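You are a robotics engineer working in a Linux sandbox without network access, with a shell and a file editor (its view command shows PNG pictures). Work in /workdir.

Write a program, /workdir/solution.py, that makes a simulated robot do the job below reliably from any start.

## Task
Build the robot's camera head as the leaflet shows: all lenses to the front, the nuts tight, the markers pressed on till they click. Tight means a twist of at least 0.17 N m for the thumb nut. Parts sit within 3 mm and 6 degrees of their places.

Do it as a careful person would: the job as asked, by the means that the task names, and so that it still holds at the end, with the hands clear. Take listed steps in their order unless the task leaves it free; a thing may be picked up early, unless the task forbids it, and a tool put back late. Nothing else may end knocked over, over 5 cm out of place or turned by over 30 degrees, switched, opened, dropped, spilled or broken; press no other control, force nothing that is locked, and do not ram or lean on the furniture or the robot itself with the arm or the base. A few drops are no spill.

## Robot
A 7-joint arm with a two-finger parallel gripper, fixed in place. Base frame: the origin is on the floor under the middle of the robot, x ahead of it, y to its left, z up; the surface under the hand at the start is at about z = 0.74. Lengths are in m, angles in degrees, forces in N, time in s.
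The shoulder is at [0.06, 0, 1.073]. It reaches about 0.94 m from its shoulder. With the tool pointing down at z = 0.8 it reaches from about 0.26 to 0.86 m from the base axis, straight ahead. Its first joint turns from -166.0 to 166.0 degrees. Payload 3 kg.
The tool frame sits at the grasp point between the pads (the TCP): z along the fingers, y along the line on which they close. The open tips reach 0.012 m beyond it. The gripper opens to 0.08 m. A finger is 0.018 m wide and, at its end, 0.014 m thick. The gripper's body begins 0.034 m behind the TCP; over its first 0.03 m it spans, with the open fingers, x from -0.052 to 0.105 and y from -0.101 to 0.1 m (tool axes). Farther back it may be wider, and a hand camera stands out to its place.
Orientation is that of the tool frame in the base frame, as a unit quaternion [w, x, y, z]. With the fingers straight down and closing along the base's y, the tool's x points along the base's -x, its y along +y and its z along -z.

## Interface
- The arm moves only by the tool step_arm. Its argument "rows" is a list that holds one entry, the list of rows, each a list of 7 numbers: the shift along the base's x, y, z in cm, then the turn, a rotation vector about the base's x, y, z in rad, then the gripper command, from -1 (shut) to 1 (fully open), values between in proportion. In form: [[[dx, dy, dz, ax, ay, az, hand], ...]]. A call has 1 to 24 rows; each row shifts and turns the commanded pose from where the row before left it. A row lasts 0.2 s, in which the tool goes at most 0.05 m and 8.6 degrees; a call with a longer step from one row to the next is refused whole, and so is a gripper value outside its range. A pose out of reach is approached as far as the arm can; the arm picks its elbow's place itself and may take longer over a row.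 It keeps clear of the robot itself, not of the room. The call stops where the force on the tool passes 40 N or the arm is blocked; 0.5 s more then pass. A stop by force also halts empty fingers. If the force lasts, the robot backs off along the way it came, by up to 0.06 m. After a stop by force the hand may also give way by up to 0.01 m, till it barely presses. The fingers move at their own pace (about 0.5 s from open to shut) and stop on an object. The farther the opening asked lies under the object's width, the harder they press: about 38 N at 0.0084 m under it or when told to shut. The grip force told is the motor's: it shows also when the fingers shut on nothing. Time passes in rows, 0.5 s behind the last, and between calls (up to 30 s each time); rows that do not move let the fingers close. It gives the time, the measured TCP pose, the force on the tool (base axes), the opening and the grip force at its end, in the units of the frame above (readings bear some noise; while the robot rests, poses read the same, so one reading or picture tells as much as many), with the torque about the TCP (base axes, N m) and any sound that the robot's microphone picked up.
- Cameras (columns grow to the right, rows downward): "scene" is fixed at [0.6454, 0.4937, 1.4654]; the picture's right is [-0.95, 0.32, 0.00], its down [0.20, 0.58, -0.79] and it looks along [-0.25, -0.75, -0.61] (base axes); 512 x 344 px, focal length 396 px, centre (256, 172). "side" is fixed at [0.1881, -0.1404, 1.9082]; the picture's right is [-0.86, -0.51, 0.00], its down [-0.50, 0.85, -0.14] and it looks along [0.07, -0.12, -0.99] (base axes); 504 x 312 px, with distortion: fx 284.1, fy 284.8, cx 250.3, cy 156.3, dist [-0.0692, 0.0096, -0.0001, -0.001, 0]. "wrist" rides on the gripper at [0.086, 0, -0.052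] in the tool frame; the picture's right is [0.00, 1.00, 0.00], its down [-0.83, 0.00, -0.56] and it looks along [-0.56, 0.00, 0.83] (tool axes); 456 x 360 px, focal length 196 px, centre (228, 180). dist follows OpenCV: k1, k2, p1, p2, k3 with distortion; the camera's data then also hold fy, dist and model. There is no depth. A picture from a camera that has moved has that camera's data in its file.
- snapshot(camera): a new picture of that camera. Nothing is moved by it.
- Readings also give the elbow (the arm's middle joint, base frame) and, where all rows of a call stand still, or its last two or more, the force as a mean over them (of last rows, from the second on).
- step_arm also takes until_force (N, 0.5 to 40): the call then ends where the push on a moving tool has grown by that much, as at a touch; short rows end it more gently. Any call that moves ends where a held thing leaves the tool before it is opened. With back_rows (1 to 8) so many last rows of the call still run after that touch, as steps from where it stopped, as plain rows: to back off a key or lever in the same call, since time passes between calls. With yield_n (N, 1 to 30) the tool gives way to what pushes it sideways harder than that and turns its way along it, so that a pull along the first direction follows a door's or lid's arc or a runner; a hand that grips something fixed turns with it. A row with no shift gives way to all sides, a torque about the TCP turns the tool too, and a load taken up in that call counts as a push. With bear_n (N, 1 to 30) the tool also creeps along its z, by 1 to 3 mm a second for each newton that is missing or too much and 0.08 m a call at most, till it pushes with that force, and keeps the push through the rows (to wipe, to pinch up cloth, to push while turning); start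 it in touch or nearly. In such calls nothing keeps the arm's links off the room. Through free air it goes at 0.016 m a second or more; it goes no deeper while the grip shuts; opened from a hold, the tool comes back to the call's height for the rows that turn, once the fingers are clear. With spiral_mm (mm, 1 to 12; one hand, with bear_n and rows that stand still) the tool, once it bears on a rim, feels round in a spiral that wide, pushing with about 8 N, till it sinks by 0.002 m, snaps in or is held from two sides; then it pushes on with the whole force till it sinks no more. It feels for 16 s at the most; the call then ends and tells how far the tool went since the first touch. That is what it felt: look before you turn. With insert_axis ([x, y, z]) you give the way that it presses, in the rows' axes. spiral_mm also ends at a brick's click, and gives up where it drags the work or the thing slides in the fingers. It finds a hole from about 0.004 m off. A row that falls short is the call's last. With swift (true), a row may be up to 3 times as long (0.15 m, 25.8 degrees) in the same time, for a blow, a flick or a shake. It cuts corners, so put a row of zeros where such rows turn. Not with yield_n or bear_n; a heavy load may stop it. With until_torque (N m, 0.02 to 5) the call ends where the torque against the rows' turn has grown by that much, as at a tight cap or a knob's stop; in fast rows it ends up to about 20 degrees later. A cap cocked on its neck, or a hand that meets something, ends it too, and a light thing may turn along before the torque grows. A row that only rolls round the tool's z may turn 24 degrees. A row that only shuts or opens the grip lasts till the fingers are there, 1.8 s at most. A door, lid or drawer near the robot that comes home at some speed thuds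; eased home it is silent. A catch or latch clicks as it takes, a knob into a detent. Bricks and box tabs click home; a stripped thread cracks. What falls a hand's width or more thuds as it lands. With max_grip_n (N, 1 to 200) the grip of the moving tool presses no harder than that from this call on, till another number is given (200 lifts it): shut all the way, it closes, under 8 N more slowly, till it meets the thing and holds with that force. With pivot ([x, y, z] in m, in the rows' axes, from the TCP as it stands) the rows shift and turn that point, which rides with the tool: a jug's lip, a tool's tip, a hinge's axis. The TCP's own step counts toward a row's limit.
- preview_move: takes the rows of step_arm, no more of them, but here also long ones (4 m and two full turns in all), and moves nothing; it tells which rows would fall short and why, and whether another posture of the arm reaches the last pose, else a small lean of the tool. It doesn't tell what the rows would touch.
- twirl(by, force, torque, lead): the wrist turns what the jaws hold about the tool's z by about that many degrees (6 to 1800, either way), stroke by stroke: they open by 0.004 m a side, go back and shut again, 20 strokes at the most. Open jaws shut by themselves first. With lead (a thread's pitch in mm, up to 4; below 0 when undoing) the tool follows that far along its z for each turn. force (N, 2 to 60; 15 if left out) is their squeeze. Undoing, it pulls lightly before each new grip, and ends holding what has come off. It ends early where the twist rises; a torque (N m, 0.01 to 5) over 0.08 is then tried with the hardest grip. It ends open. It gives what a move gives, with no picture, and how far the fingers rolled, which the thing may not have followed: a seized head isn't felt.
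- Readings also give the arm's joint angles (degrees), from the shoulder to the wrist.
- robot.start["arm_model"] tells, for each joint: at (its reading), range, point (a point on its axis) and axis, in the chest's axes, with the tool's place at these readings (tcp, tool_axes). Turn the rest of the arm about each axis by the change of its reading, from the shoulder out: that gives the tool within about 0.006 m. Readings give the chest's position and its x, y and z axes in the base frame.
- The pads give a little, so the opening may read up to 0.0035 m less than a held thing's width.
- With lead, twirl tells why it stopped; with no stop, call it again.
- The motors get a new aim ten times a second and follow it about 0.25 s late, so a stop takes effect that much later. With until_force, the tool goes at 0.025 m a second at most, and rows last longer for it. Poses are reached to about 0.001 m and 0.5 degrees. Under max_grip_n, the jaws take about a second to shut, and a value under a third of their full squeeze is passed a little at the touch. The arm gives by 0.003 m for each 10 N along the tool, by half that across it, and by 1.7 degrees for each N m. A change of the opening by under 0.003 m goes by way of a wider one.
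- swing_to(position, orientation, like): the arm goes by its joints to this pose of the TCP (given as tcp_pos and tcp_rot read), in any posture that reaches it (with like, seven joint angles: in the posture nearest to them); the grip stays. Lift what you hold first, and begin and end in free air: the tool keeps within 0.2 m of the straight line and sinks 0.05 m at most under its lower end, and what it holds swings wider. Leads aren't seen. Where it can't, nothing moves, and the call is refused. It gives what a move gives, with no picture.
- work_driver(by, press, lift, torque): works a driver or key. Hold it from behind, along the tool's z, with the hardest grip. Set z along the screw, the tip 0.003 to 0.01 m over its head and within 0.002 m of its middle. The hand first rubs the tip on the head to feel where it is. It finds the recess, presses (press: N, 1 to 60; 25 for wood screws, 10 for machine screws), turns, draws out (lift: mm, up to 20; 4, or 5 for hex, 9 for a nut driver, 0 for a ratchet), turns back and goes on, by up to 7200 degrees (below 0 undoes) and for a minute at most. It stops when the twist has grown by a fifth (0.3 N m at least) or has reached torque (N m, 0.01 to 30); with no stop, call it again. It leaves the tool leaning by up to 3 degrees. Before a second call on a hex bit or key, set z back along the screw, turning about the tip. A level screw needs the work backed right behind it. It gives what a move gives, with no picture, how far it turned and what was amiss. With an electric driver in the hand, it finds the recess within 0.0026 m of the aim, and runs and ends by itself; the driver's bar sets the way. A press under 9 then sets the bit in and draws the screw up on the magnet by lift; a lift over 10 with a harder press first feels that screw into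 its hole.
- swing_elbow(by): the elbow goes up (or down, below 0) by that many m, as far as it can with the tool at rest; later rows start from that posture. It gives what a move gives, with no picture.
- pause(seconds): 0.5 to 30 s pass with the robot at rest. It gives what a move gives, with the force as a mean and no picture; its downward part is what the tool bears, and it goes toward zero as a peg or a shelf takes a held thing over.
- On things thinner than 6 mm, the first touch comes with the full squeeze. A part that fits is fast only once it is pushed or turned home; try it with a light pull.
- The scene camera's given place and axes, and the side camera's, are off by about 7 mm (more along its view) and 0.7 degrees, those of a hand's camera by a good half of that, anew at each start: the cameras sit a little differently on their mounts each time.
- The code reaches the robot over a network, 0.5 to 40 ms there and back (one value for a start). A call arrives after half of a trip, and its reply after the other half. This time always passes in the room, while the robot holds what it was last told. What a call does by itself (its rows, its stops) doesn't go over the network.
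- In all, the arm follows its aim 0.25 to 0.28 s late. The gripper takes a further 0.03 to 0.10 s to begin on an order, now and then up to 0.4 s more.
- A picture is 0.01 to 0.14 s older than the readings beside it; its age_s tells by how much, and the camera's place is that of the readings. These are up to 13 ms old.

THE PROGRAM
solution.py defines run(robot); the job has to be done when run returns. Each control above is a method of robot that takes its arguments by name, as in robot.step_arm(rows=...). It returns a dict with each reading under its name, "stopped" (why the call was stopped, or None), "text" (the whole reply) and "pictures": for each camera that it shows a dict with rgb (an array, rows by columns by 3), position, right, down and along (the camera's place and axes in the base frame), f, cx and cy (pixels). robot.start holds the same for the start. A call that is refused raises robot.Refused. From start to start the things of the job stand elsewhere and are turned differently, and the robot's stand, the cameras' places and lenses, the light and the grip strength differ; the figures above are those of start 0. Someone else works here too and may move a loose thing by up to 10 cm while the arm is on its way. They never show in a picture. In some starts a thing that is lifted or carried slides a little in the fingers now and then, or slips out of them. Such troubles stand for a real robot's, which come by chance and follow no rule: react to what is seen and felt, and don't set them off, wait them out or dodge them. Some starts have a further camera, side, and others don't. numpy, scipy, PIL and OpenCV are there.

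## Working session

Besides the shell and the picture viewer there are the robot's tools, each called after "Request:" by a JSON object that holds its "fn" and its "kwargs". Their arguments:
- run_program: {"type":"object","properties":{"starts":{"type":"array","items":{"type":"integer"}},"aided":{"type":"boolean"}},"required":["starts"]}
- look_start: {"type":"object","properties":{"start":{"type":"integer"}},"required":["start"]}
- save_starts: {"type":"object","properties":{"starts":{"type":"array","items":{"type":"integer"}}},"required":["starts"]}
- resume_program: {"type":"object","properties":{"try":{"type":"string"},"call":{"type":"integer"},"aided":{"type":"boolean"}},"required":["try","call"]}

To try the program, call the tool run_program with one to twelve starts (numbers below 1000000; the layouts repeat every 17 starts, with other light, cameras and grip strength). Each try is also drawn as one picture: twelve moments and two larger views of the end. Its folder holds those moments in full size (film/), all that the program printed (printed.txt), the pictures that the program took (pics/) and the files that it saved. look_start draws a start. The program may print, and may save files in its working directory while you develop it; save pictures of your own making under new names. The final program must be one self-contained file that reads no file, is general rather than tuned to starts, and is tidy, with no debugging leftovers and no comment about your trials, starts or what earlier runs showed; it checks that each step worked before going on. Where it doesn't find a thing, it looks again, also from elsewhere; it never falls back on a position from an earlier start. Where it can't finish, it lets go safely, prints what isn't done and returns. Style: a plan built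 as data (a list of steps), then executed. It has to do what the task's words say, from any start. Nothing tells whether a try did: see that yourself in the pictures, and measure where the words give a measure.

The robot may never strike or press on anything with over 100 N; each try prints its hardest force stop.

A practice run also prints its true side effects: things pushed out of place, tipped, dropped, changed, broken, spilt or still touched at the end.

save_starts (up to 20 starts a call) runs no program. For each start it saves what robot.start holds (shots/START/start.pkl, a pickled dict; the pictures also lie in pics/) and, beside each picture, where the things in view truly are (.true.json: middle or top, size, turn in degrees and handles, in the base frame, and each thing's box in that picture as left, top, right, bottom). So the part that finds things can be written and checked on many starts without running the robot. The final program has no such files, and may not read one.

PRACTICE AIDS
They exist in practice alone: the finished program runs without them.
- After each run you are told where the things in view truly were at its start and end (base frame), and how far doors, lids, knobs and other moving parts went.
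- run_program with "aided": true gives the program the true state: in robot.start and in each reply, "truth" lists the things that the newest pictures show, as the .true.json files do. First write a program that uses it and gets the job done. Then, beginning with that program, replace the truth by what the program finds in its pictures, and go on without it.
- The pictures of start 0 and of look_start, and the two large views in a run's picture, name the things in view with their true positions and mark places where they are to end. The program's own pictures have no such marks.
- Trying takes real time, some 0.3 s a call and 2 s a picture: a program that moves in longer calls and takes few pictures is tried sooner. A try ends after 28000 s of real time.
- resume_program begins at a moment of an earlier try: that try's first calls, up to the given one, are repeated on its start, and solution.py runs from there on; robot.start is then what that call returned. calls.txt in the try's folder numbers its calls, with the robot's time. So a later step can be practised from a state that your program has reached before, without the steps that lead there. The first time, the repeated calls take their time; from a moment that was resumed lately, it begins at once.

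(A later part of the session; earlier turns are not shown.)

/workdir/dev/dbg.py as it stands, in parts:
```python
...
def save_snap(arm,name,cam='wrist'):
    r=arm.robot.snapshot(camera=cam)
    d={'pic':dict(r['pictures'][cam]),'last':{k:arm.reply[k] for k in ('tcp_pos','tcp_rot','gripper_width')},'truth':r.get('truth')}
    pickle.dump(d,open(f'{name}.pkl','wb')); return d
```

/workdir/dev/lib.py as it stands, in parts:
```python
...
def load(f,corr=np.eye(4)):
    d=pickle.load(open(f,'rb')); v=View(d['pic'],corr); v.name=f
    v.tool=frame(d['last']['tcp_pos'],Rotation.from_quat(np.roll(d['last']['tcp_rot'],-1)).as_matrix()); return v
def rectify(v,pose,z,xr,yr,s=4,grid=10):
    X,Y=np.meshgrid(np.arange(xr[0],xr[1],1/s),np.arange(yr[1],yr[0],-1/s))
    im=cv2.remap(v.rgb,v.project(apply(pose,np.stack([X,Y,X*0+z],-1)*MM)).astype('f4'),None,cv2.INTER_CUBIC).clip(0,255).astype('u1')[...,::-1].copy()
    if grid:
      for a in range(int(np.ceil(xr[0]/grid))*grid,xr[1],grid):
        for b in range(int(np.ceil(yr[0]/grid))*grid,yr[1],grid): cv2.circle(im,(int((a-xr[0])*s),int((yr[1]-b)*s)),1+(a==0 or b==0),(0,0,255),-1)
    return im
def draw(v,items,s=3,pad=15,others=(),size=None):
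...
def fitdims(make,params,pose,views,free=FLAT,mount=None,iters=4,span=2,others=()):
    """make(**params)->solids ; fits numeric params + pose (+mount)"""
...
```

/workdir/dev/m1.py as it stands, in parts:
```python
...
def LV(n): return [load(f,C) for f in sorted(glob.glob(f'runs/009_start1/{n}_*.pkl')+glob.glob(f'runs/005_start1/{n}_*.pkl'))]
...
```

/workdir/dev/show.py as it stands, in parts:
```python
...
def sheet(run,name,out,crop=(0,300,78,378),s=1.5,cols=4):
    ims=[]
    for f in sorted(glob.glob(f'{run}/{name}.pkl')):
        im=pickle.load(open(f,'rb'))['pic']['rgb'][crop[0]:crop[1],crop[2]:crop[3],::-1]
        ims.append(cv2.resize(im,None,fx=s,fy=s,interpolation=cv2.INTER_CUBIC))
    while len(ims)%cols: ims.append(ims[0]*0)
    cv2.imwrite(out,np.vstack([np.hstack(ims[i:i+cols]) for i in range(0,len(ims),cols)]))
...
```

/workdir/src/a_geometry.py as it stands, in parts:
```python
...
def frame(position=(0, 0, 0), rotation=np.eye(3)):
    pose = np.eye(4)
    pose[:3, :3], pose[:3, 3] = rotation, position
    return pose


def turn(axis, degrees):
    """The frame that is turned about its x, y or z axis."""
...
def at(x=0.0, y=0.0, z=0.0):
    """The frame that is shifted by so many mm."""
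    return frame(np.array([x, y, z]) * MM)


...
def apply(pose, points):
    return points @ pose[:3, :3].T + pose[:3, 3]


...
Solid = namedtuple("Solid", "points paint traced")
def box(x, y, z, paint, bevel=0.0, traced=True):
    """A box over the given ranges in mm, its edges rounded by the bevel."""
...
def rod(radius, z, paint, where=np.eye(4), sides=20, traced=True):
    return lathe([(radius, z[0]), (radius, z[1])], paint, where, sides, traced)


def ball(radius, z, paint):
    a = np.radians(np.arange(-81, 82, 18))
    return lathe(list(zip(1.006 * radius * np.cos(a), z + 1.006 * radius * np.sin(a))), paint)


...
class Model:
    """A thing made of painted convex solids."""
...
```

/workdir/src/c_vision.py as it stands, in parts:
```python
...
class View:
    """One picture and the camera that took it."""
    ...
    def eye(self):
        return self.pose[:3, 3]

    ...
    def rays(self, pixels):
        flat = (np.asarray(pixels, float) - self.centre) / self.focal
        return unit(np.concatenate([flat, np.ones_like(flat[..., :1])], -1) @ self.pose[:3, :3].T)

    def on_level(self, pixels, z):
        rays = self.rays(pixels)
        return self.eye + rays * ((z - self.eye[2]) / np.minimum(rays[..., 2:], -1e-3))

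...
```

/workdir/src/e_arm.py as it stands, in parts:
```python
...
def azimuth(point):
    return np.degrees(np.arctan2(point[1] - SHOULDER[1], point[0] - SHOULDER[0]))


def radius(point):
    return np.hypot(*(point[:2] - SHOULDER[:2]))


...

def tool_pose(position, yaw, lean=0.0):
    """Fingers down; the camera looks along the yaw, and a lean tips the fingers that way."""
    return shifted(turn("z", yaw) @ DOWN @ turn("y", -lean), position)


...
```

View /workdir/start0/pics/000_scene.png

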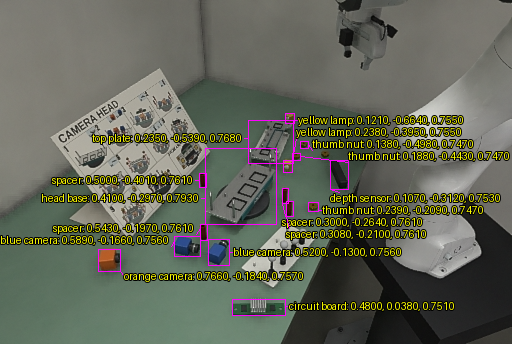

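```bash
cd /workdir && head -c 5000 v/truth.txt; ls runs/005_start1 runs/009_start1 runs/003_start1 | tr '\n' ' '; cat dev/m1.py dev/show.py
```

```text
0
    blue camera [0.52, -0.13, 0.756] [0.03, 0.056, 0.032] -45.0 0 [0.74, 0.772] {}
    blue camera [0.589, -0.166, 0.756] [0.03, 0.056, 0.032] -124.0 0 [0.74, 0.772] {}
    circuit board [0.48, 0.038, 0.751] [0.11, 0.026, 0.022] 162.0 0 [0.74, 0.762] {}
    depth sensor [0.107, -0.312, 0.753] [0.11, 0.024, 0.027] -103.0 0 [0.74, 0.767] {}
    head base [0.41, -0.297, 0.793] [0.24, 0.148, 0.105] -135.0 0 [0.74, 0.845] {}
    orange camera [0.766, -0.184, 0.757] [0.036, 0.042, 0.034] -101.0 0 [0.74, 0.774] {}
    spacer [0.3, -0.264, 0.761] [0.015, 0.015, 0.042] -115.0 0 [0.74, 0.782] {}
    spacer [0.308, -0.21, 0.761] [0.015, 0.015, 0.042] 134.0 0 [0.74, 0.782] {}
    spacer [0.5, -0.401, 0.761] [0.015, 0.015, 0.042] 124.0 0 [0.74, 0.782] {}
    spacer [0.543, -0.197, 0.761] [0.015, 0.015, 0.042] -118.0 0 [0.74, 0.782] {}
    thumb nut [0.138, -0.498, 0.747] [0.024, 0.024, 0.015] -158.0 0 [0.74, 0.755] {}
    thumb nut [0.188, -0.443, 0.747] [0.024, 0.024, 0.015] -99.0 0 [0.74, 0.755] {}
    thumb nut [0.239, -0.209, 0.747] [0.024, 0.024, 0.015] 134.0 0 [0.74, 0.755] {}
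    top plate [0.235, -0.539, 0.768] [0.24, 0.088, 0.016] -125.0 0 [0.76, 0.776] {}
    yellow lamp [0.121, -0.664, 0.755] [0.022, 0.025, 0.03] 117.0 0 [0.74, 0.77] {}
    yellow lamp [0.238, -0.395, 0.755] [0.022, 0.025, 0.03] 144.0 0 [0.74, 0.77] {}
1
    blue camera [0.53, 0.245, 0.756] [0.03, 0.056, 0.032] -69.0 0 [0.74, 0.772] {}
    blue camera [0.565, 0.148, 0.756] [0.03, 0.056, 0.032] -64.0 0 [0.74, 0.772] {}
    circuit board [0.333, 0.206, 0.751] [0.11, 0.026, 0.022] 119.0 0 [0.74, 0.762] {}
    depth sensor [0.569, -0.497, 0.753] [0.11, 0.024, 0.027] -24.0 0 [0.74, 0.767] {}
    head base [0.534, 0.01, 0.793] [0.24, 0.148, 0.105] 168.0 0 [0.74, 0.845] {}
    orange camera [0.625, 0.322, 0.757] [0.036, 0.042, 0.034] 42.0 0 [0.74, 0.774] {}
    spacer [0.348, 0.313, 0.761] [0.015, 0.015, 0.042] 132.0 0 [0.74, 0.782] {}
    spacer [0.499, 0.357, 0.761] [0.015, 0.015, 0.042] 164.0 0 [0.74, 0.782] {}
    spacer [0.509, 0.143, 0.761] [0.015, 0.015, 0.042] 87.0 0 [0.74, 0.782] {}
    spacer [0.674, 0.162, 0.761] [0.015, 0.015, 0.042] -146.0 0 [0.74, 0.782] {}
    thumb nut [0.417, -0.215, 0.747] [0.024, 0.024, 0.015] -80.0 0 [0.74, 0.755] {}
    thumb nut [0.421, -0.292, 0.747] [0.024, 0.024, 0.015] -75.0 0 [0.74, 0.755] {}
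    thumb nut [0.427, -0.127, 0.747] [0.024, 0.024, 0.015] 124.0 0 [0.74, 0.755] {}
    top plate [0.613, -0.293, 0.768] [0.24, 0.088, 0.016] -107.0 0 [0.76, 0.776] {}
    yellow lamp [0.365, -0.432, 0.755] [0.022, 0.025, 0.03] -112.0 0 [0.74, 0.77] {}
    yellow lamp [0.384, -0.352, 0.755] [0.022, 0.025, 0.03] -176.0 0 [0.74, 0.77] {}
2
    blue camera [0.269, 0.754, 0.756] [0.03, 0.056, 0.032] -79.0 0 [0.74, 0.772] {}
    blue camera [0.328, 0.69, 0.756] [0.03, 0.056, 0.032] -50.0 0 [0.74, 0.772] {}
    circuit board [0.031, 0.765, 0.751] [0.11, 0.026, 0.022] 87.0 0 [0.74, 0.762] {}
    depth sensor [0.328, 0.391, 0.753] [0.11, 0.024, 0.027] -173.0 0 [0.74, 0.767] {}
    head base [0.442, 0.537, 0.793] [0.24, 0.148, 0.105] -32.0 0 [0.74, 0.845] {}
    orange camera [0.212, 0.84, 0.757] [0.036, 0.042, 0.034] -20.0 0 [0.74, 0.774] {}
    spacer [0.063, 0.585, 0.761] [0.015, 0.015, 0.042] -20.0 0 [0.74, 0.782] {}
    spacer [0.129, 0.455, 0.761] [0.015, 0.015, 0.042] 87.0 0 [0.74, 0.782] {}
    spacer [0.179, 0.428, 0.761] [0.015, 0.015, 0.042] 51.0 0 [0.74, 0.782] {}
    spacer [0.285, 0.505, 0.761] [0.015, 0.015, 0.042] -62.0 0 [0.74, 0.782] {}
    thumb nut [0.353, 0.306, 0.747] [0.024, 0.024, 0.015] -100.0 0 [0.74, 0.755] {}
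    thumb nut [0.507, 0.304, 0.747] [0.024, 0.024, 0.015] 31.0 0 [0.74, 0.755] {}
    thumb nut [0.536, 0.255, 0.747] [0.024, 0.024, 0.015] -62.0 0 [0.74, 0.755] {}
    top plate [0.644, 0.332, 0.768] [0.24, 0.088, 0.016] -56.0 0 [0.76, 0.776] {}
    yellow lamp [0.423, 0.313, 0.755] [0.022, 0.025, 0.03] -66.0 0 [0.74, 0.77] {}
    yellow lamp [0.578, 0.058, 0.755] [0.022, 0.025, 0.03] -28.0 0 [0.74, 0.77] {}
3
    blue camera [0.284, 0.615, 0.756] [0.03, 0.056, 0.032] -106.0 0 [0.74, 0.772] {}
    blue camera [0.413, 0.508, 0.756] [0.03, 0.056, 0.032] 19.0 0 [0.74, 0.772] {}
    circuit board [0.183, 0.649, 0.751] [0.11, 0.026, 0.022] 3.0 0 [0.74, 0.762] {}
    depth sensor [0.595, 0.261, 0.753] [0.11, 0.024, 0.027] -34.0 0 [0.74, 0.767] {}
    head base [0.481, 0.376, 0.793] [0.24, 0.148, 0.105] 37.0 0 [0.74, 0.845] {}
    orange camera [0.42, 0.656, 0.757] [0.036, 0.042, 0.034] -71.0 0 [0.74, 0.774] {}
    spacer [0.15, 0.49, 0.761] [0.015, 0.015, 0.042] -125.0 0 [0.74, 0.782] {}
    spacer [0.293, 0.303, 0.761] [0.015, 0.015, 0.042] -148.0 0 [0.74, 0.782] {}
    spacer [0.476, 0.706, 0.761] [0.015, 0.015, 0.042] 79.0 0 [0.74, 0.782] {}
    spacer [0.477, 0.579, 0.761] [0.015, 0.015, 0.042] -161.0 0 [0.74, 0.782] {}
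    thumb nut [0.459, 0.159, 0.747] [0.024, 0.024, 0.015] -25.0 0 [0.74, 0.755] {}
    thumb nut [0.523, 0.13, 0.747] [0.024, 0.024, 0.015] -13.0 0 [0.74, 0.755] {}
    thumb nruns/003_start1: calls.txt film film.png leaf00.pkl leaf01.pkl leaf02.pkl leaf03.pkl leaf10.pkl leaf11.pkl leaf12.pkl leaf13.pkl leaf20.pkl leaf21.pkl leaf22.pkl leaf23.pkl pics printed.txt solution.py  runs/005_start1: baseL_0.pkl baseL_1.pkl baseL_2.pkl baseL_3.pkl baseL_4.pkl baseL_5.pkl baseL_6.pkl baseR_0.pkl baseR_1.pkl baseR_2.pkl baseR_3.pkl baseR_4.pkl baseR_5.pkl baseR_6.pkl base_0.pkl base_1.pkl base_2.pkl base_3.pkl base_4.pkl base_5.pkl base_6.pkl blue_0.pkl blue_1.pkl blue_2.pkl blue_3.pkl blue_4.pkl blue_5.pkl blue_6.pkl board_0.pkl board_1.pkl board_2.pkl board_3.pkl board_4.pkl board_5.pkl board_6.pkl calls.txt film film.png hand_-0.5.pkl hand_-0.8.pkl hand_-1.pkl hand_0.5.pkl hand_0.pkl lamp_0.pkl lamp_1.pkl lamp_2.pkl lamp_3.pkl lamp_4.pkl lamp_5.pkl lamp_6.pkl nut_0.pkl nut_1.pkl nut_2.pkl nut_3.pkl nut_4.pkl nut_5.pkl nut_6.pkl orange_0.pkl orange_1.pkl orange_2.pkl orange_3.pkl orange_4.pkl orange_5.pkl orange_6.pkl pics printed.txt sensor_0.pkl sensor_1.pkl sensor_2.pkl sensor_3.pkl sensor_4.pkl sensor_5.pkl sensor_6.pkl solution.py spacer_0.pkl spacer_1.pkl spacer_2.pkl spacer_3.pkl spacer_4.pkl spacer_5.pkl spacer_6.pkl top_0.pkl top_1.pkl top_2.pkl top_3.pkl top_4.pkl top_5.pkl top_6.pkl tray_0.pkl tray_1.pkl tray_2.pkl tray_3.pkl tray_4.pkl tray_5.pkl tray_6.pkl  runs/009_start1: base_0.pkl base_1.pkl base_10.pkl base_2.pkl base_3.pkl base_4.pkl base_5.pkl base_6.pkl base_7.pkl base_8.pkl base_9.pkl calls.txt film film.png lamp_0.pkl lamp_1.pkl lamp_2.pkl lamp_3.pkl lamp_4.pkl lamp_5.pkl nut_0.pkl nut_1.pkl nut_2.pkl nut_3.pkl pics printed.txt sensor_0.pkl sensor_1.pkl sensor_2.pkl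 sensor_3.pkl sensor_4.pkl sensor_5.pkl sensor_6.pkl solution.py top_0.pkl top_1.pkl top_2.pkl top_3.pkl top_4.pkl top_5.pkl top_6.pkl tray_0.pkl tray_1.pkl tray_2.pkl tray_3.pkl tray_4.pkl tray_5.pkl exec(open('dev/lib.py').read())
C=np.load('dev/C005.npy');P=np.load('dev/P005.npy')
def LV(n): return [load(f,C) for f in sorted(glob.glob(f'runs/009_start1/{n}_*.pkl')+glob.glob(f'runs/005_start1/{n}_*.pkl'))]
if __name__=='__main__':
  V=LV('base*')
  def make(sx,sy,r,px,py,pr,pt,fr,fh,ta,tb):
    s=[box((-120,120),(-44,44),(42,46.3),'metal',traced=False),rod(fr,(0,fh),'foot',sides=60),box((-ta,ta),(-tb,-44),(30,46),'teal')]
    s+=[rod(r,(46.3,92),'steel',at(a*sx,b*sy),12) for a in(-1,1) for b in (-1,1)]
    return s+[rod(pr,(46.3,pt),'steel',at(a*px,py),12) for a in (-1,1)]
  fitdims(make,dict(sx=108,sy=32,r=3,px=46,py=28,pr=2.5,pt=55,fr=74,fh=12,ta=96,tb=47),P,V,free=slack(),span=3,iters=6)
  T=frame([0.613,-0.293,0.74])@turn('z',-107)
  v=load('runs/005_start1/top_2.pkl',C); a=rectify(v,T,24,(-130,130),(-55,55),6)
  B=frame([0.333,0.206,0.74])@turn('z',119)
  b=np.hstack([rectify(load('runs/005_start1/board_2.pkl',C),B,z,(-65,65),(-25,25),6) for z in (2,22)])
  v=load('runs/009_start1/tray_3.pkl',C); c=rectify(v,frame([0.415,0.23,0.74])@turn('z',90),4,(-130,130),(-60,60),6)
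  cv2.imwrite('v/a.png',np.vstack([a,b,c]))
import sys,pickle,glob,cv2,numpy as np
def sheet(run,name,out,crop=(0,300,78,378),s=1.5,cols=4):
    ims=[]
    for f in sorted(glob.glob(f'{run}/{name}.pkl')):
        im=pickle.load(open(f,'rb'))['pic']['rgb'][crop[0]:crop[1],crop[2]:crop[3],::-1]
        ims.append(cv2.resize(im,None,fx=s,fy=s,interpolation=cv2.INTER_CUBIC))
    while len(ims)%cols: ims.append(ims[0]*0)
    cv2.imwrite(out,np.vstack([np.hstack(ims[i:i+cols]) for i in range(0,len(ims),cols)]))
if __name__=='__main__': sheet(*sys.argv[1:4])
```

```bash
cd /workdir && python -c "
import sys; sys.path.insert(0,'dev')
from show import *
sheet('runs/009_start1','tray_*','v/a.png',crop=(40,300,68,388),s=1.6,cols=3)"
```

```text
(no output)
```

View /workdir/v/a.png

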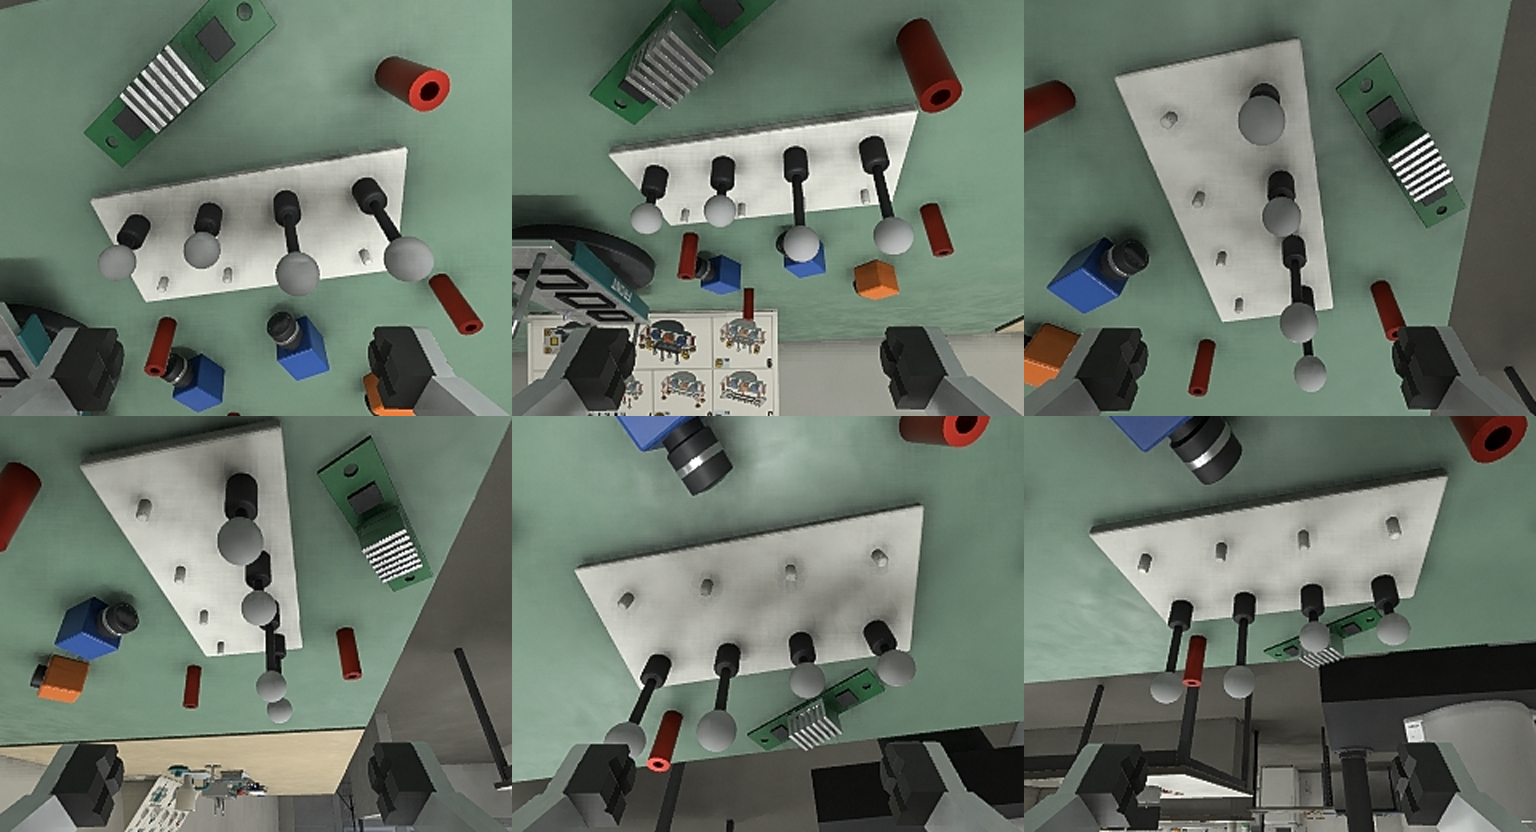

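```bash
cd /workdir && cat > dev/m3.py <<'EOF'
__name__='x';exec(open('dev/m1.py').read())
V=LV('tray')
# triangulate tray corners by hand from view 4
v=load('runs/009_start1/tray_4.pkl',C)
def px(x,y,ox,oy): return [(x-ox)/1.6+68-.2,(y-oy)/1.6+40-.2]
for q in [(577,567),(923,506),(912,650)]: print(v.on_level(np.array(px(*q,512,416)),.744))
for q in [(625,603),(706,590),(790,576),(880,561)]: print('pin',v.on_level(np.array(px(*q,512,416)),.744))
def tri(obs):
    A=np.zeros((3,3));b=np.zeros(3)
    for v,p in obs:
        r=v.rays(np.array(p)); M=np.eye(3)-np.outer(r,r); A+=M;b+=M@v.eye
    return np.linalg.solve(A,b)
v0=load('runs/009_start1/tray_0.pkl',C)
for a,b in [((117,262),(896,667)),((202,250),(807,679)),((297,273),(717,730)),((408,258),(626,742))]:
    print('ball',tri([(v0,px(*a,0,0)),(v,px(*b,512,416))]))
EOF
python dev/m3.py
```

```text
[0.47425297 0.32178796 0.744     ]
[0.47298721 0.13711482 0.744     ]
[0.38248687 0.13534143 0.744     ]
pin [0.44875888 0.3053922  0.744     ]
pin [0.4482808  0.25615665 0.744     ]
pin [0.44811477 0.20735294 0.744     ]
pin [0.44794546 0.15758427 0.744     ]
ball [0.40590709 0.16063552 0.78422658]
ball [0.40615148 0.20686223 0.78419115]
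ball [0.40571984 0.25284511 0.81053261]
ball [0.40543549 0.29887268 0.81061002]
```

```bash
cd /workdir && cat > dev/m3.py <<'EOF'
__name__='x';exec(open('dev/m1.py').read())
V=LV('tray')
def tray(a,b,t,p1,p2,py,pr,pt,m1,m2,my,sr,s0,s1,st,br,zs,zl):
    s=[box((-a,a),(-b,b),(0,t),'white')]
    s+=[rod(pr,(t,pt),'steel',at(x,py),12) for x in (-p2,-p1,p1,p2)]
    for x,z in ((-m2,zs),(-m1,zs),(m1,zl),(m2,zl)):
        s+=[rod(sr,(t,s1),'dark',at(x,my)),rod(st,(s1,z-5),'dark',at(x,my),12),Solid(apply(at(x,my),ball(br,z,'ball').points),'ball',True)]
    return s
T=frame([.428,.229,.74])@turn('z',90)
p,Q=fitdims(tray,dict(a=92,b=46,t=4,p1=23,p2=69,py=-23,pr=2.5,pt=14,m1=23,m2=69,my=23,sr=6.5,s0=4,s1=22,st=2.5,br=9,zs=44,zl=70),T,V,span=3,iters=7)
m=Model(tray(**p))
cv2.imwrite('v/a.png',np.vstack([np.hstack([draw(V[i],[(m,Q)],3.2,size=(800,560)) for i in r]) for r in ((8,12),(10,7))]))
EOF
python dev/m3.py
```

```text
a=91.42(0.03) b=44.31(0.02) t=8.14(0.04) p1=23.03(0.06) p2=69.11(0.05) py=-24.04(0.04) pr=2.92(0.03) pt=17.56(0.22) m1=23.00(0.02) m2=69.02(0.02) my=24.07(0.02) sr=7.30(0.02) s0=4.00(10.00) s1=25.15(0.09) st=2.85(0.02) br=9.43(0.01) zs=44.47(0.05) zl=70.60(0.03) | pose [430.13 229.98 740.00 | 0.00 0.00 90.00] support 0.81 rms 0.25
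```

View /workdir/v/a.png

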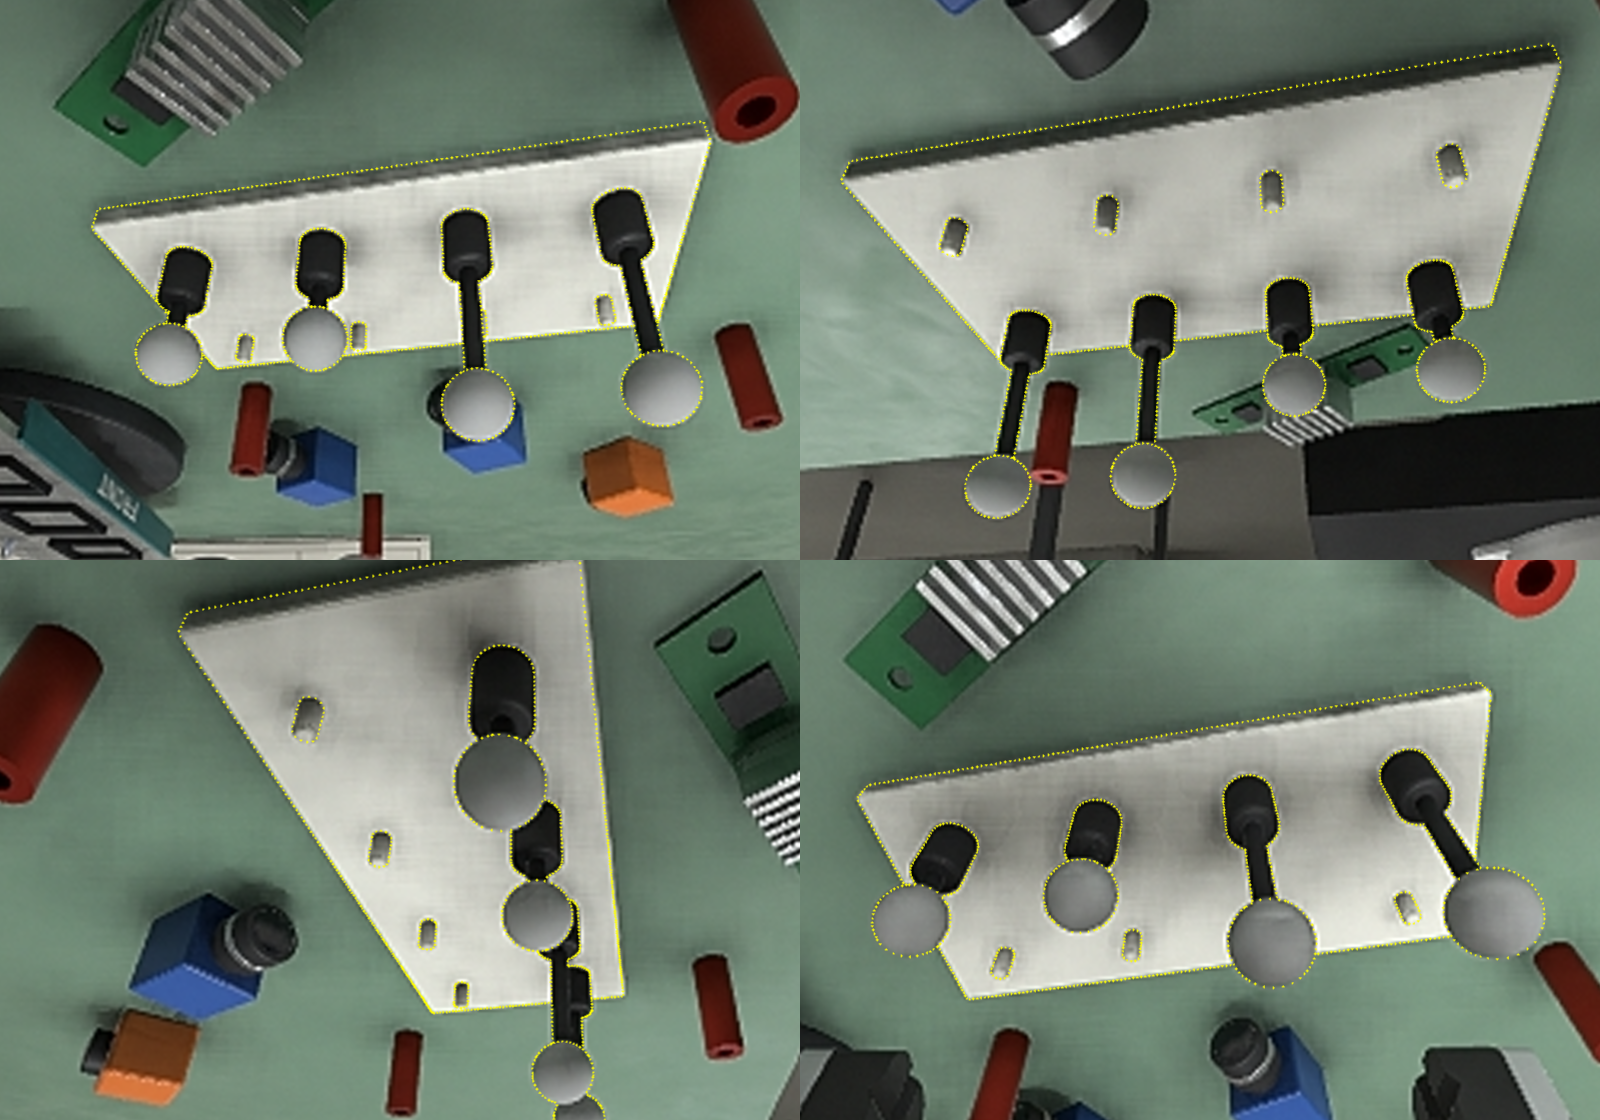

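```bash
cd /workdir
cat > dev/t1.py <<'EOF'
exec(open('dev/lib.py').read())
ims=[]
for s in range(17):
    st=pickle.load(open(f'shots/{s}/start.pkl','rb')); v=View(st['pictures']['scene'])
    im=rectify(v,frame([0,0,.74]),0,(-400,1200),(-1000,1000),s=.18,grid=0)
    def P(p): return int((p[0]*1000+400)*.18),int((1000-p[1]*1000)*.18)
    for r in (.28,.8): cv2.circle(im,P([.06,0]),int(r*180),(0,255,255),1)
    cv2.circle(im,P(st['tcp_pos']),4,(0,0,255),-1); cv2.circle(im,P(v.eye),4,(255,0,255),-1)
    aim=v.on_level(v.centre,.74); cv2.circle(im,P(aim),3,(255,255,0),-1)
    T=json.load(open(glob.glob(f'shots/{s}/pics/*scene.true.json')[0])); T=T if isinstance(T,list) else T.get('things',T)
    if s==0: print(T[0])
    az=[azimuth(np.array(t.get('middle') or t.get('position'))) for t in T]
    print(s,'tcp az %.0f r %.2f z %.2f'%(azimuth(np.array(st['tcp_pos'])),radius(np.array(st['tcp_pos'])),st['tcp_pos'][2]),'aim az %.0f r %.2f'%(azimuth(aim),radius(aim)),'parts %.0f..%.0f'%(min(az),max(az)),list(st['pictures']),v.size,round(v.focal[0]),np.round(st['chest position'],3))
    cv2.putText(im,str(s),(3,15),0,.5,(255,255,255)); ims.append(im)
ims.append(ims[0]*0)
cv2.imwrite('v/a.png',np.vstack([np.hstack(ims[i:i+6]) for i in range(0,18,6)]))
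EOF
python dev/t1.py
```

```text
{'name': 'head base', 'centre': [0.41, -0.297, 0.793], 'size': [0.24, 0.148, 0.105], 'yaw': -135.0, 'tilt': 0, 'foot_top_z': [0.74, 0.845], 'box': [205, 148, 276, 224]}Traceback (most recent call last):
  File "/workdir/dev/t1.py", line 12, in <module>
    az=[azimuth(np.array(t.get('middle') or t.get('position'))) for t in T]
        ~~~~~~~^^^^^^^^^^^^^^^^^^^^^^^^^^^^^^^^^^^^^^^^^^^^^^^^
  File "/workdir/src/e_arm.py", line 12, in azimuth
    return np.degrees(np.arctan2(point[1] - SHOULDER[1], point[0] - SHOULDER[0]))
                                 ~~~~~^^^
IndexError: too many indices for array: array is 0-dimensional, but 1 were indexed
```

View /workdir/v/a.png

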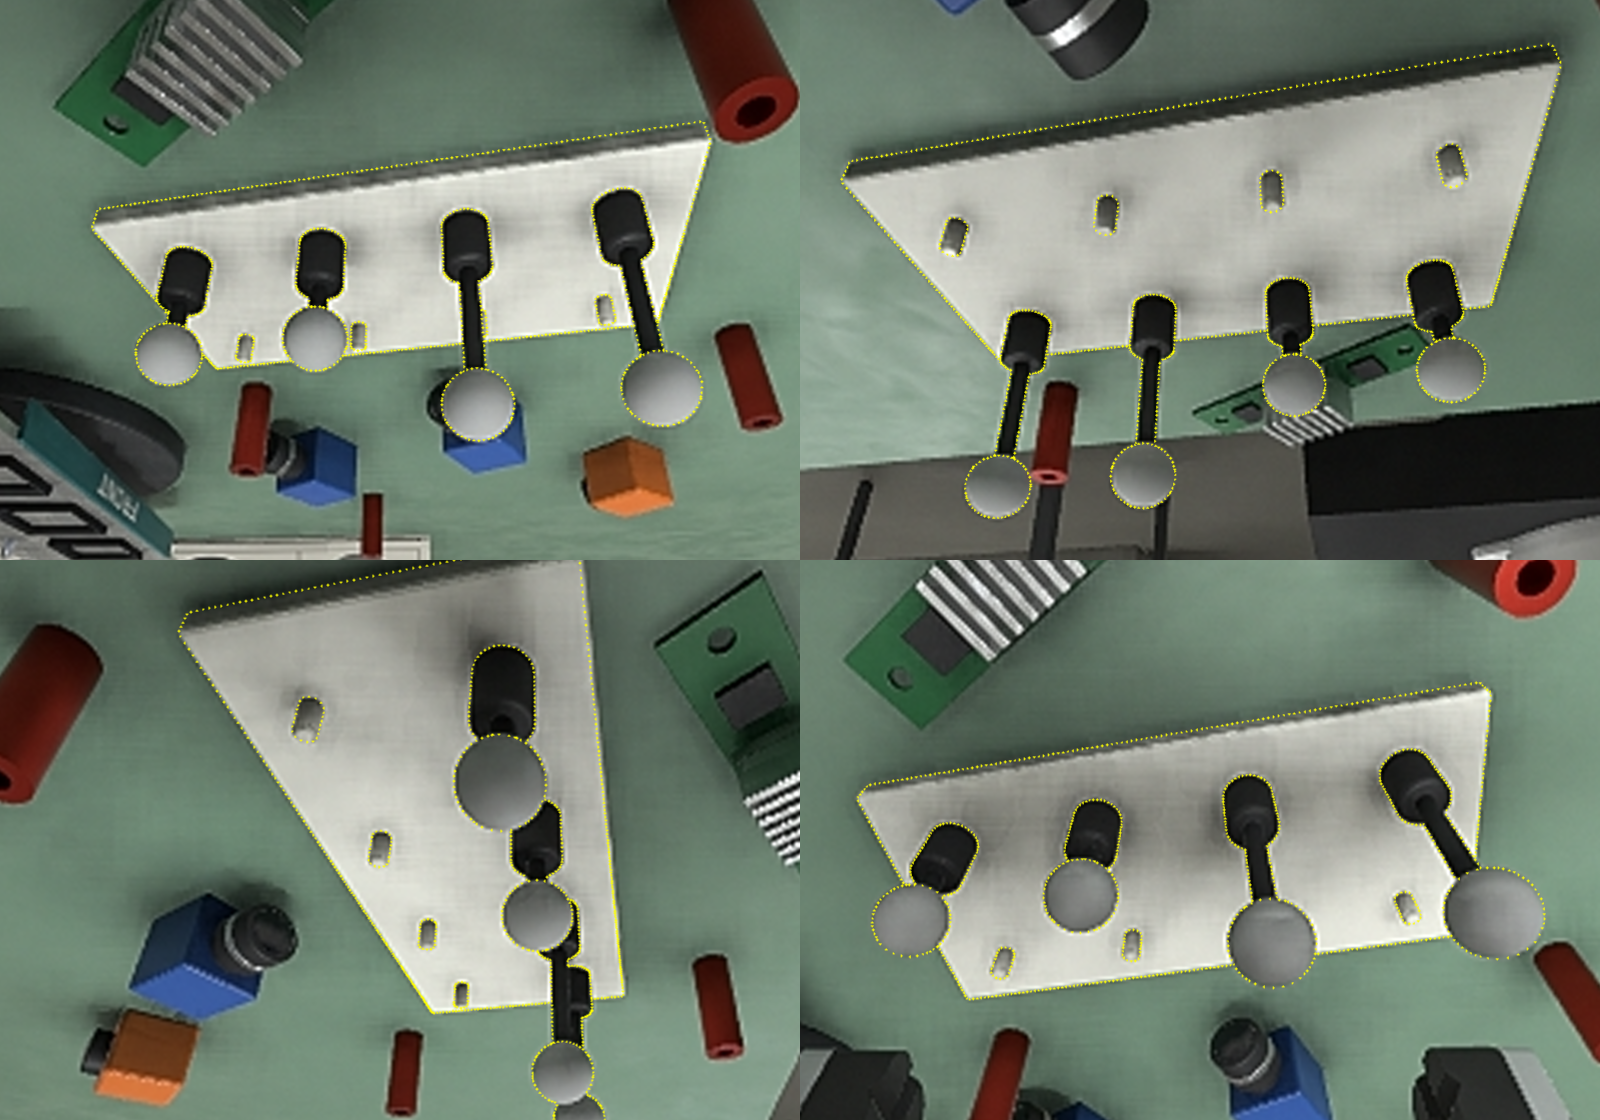

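```bash
cd /workdir && sed -i "s/t.get('middle') or t.get('position')/t['centre']/; /if s==0: print/d" dev/t1.py && python dev/t1.py
```

```text
0 tcp az -92 r 0.42 z 1.06 aim az -54 r 0.49 parts -85..5 ['scene', 'wrist', 'side'] [512 344] 396 [-0.    -0.     1.073]
1 tcp az 3 r 0.38 z 1.00 aim az -7 r 0.38 parts -55..47 ['scene', 'wrist', 'side'] [512 344] 429 [-0.     0.     1.073]
2 tcp az 60 r 0.39 z 0.99 aim az 53 r 0.53 parts 6..92 ['scene', 'wrist', 'side'] [512 344] 473 [0.    0.    1.073]
3 tcp az -6 r 0.39 z 1.04 aim az 33 r 0.56 parts 7..80 ['scene', 'wrist', 'side'] [512 344] 473 [ 0.    -0.     1.073]
4 tcp az 19 r 0.39 z 1.09 aim az 9 r 0.40 parts -39..58 ['scene', 'wrist', 'side'] [512 344] 361 [0.    0.    1.073]
5 tcp az -8 r 0.44 z 1.10 aim az 33 r 0.64 parts -2..75 ['scene', 'wrist', 'side'] [512 344] 418 [0.    0.    1.073]
6 tcp az 51 r 0.52 z 1.00 aim az 43 r 0.59 parts -4..75 ['scene', 'wrist', 'side'] [512 344] 417 [0.    0.    1.073]
7 tcp az -1 r 0.46 z 1.07 aim az 34 r 0.61 parts 3..77 ['scene', 'wrist', 'side'] [512 344] 473 [-0.    -0.     1.073]
8 tcp az 68 r 0.50 z 1.03 aim az 43 r 0.58 parts 17..86 ['scene', 'wrist', 'side'] [512 344] 473 [-0.     0.     1.073]
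9 tcp az 41 r 0.44 z 1.08 aim az 84 r 0.52 parts 37..140 ['scene', 'wrist', 'side'] [512 344] 367 [ 0.    -0.     1.073]
10 tcp az 10 r 0.37 z 1.06 aim az 58 r 0.54 parts 1..98 ['scene', 'wrist', 'side'] [512 344] 473 [0.    0.    1.073]
11 tcp az 6 r 0.38 z 1.05 aim az 39 r 0.49 parts 7..85 ['scene', 'wrist', 'side'] [512 344] 473 [0.    0.    1.073]
12 tcp az 80 r 0.37 z 1.03 aim az 51 r 0.48 parts 20..87 ['scene', 'wrist', 'side'] [512 344] 349 [ 0.    -0.     1.073]
13 tcp az 57 r 0.53 z 1.08 aim az 45 r 0.53 parts 8..90 ['scene', 'wrist', 'side'] [512 344] 404 [-0.    -0.     1.073]
14 tcp az 17 r 0.32 z 1.07 aim az 37 r 0.53 parts 2..84 ['scene', 'wrist', 'side'] [512 344] 428 [-0.    -0.     1.073]
15 tcp az -37 r 0.43 z 0.99 aim az -12 r 0.43 parts -63..47 ['scene', 'wrist', 'side'] [512 344] 473 [-0.     0.     1.073]
16 tcp az -12 r 0.35 z 1.09 aim az 3 r 0.41 parts -53..53 ['scene', 'wrist', 'side'] [512 344] 394 [-0.    -0.     1.073]
```

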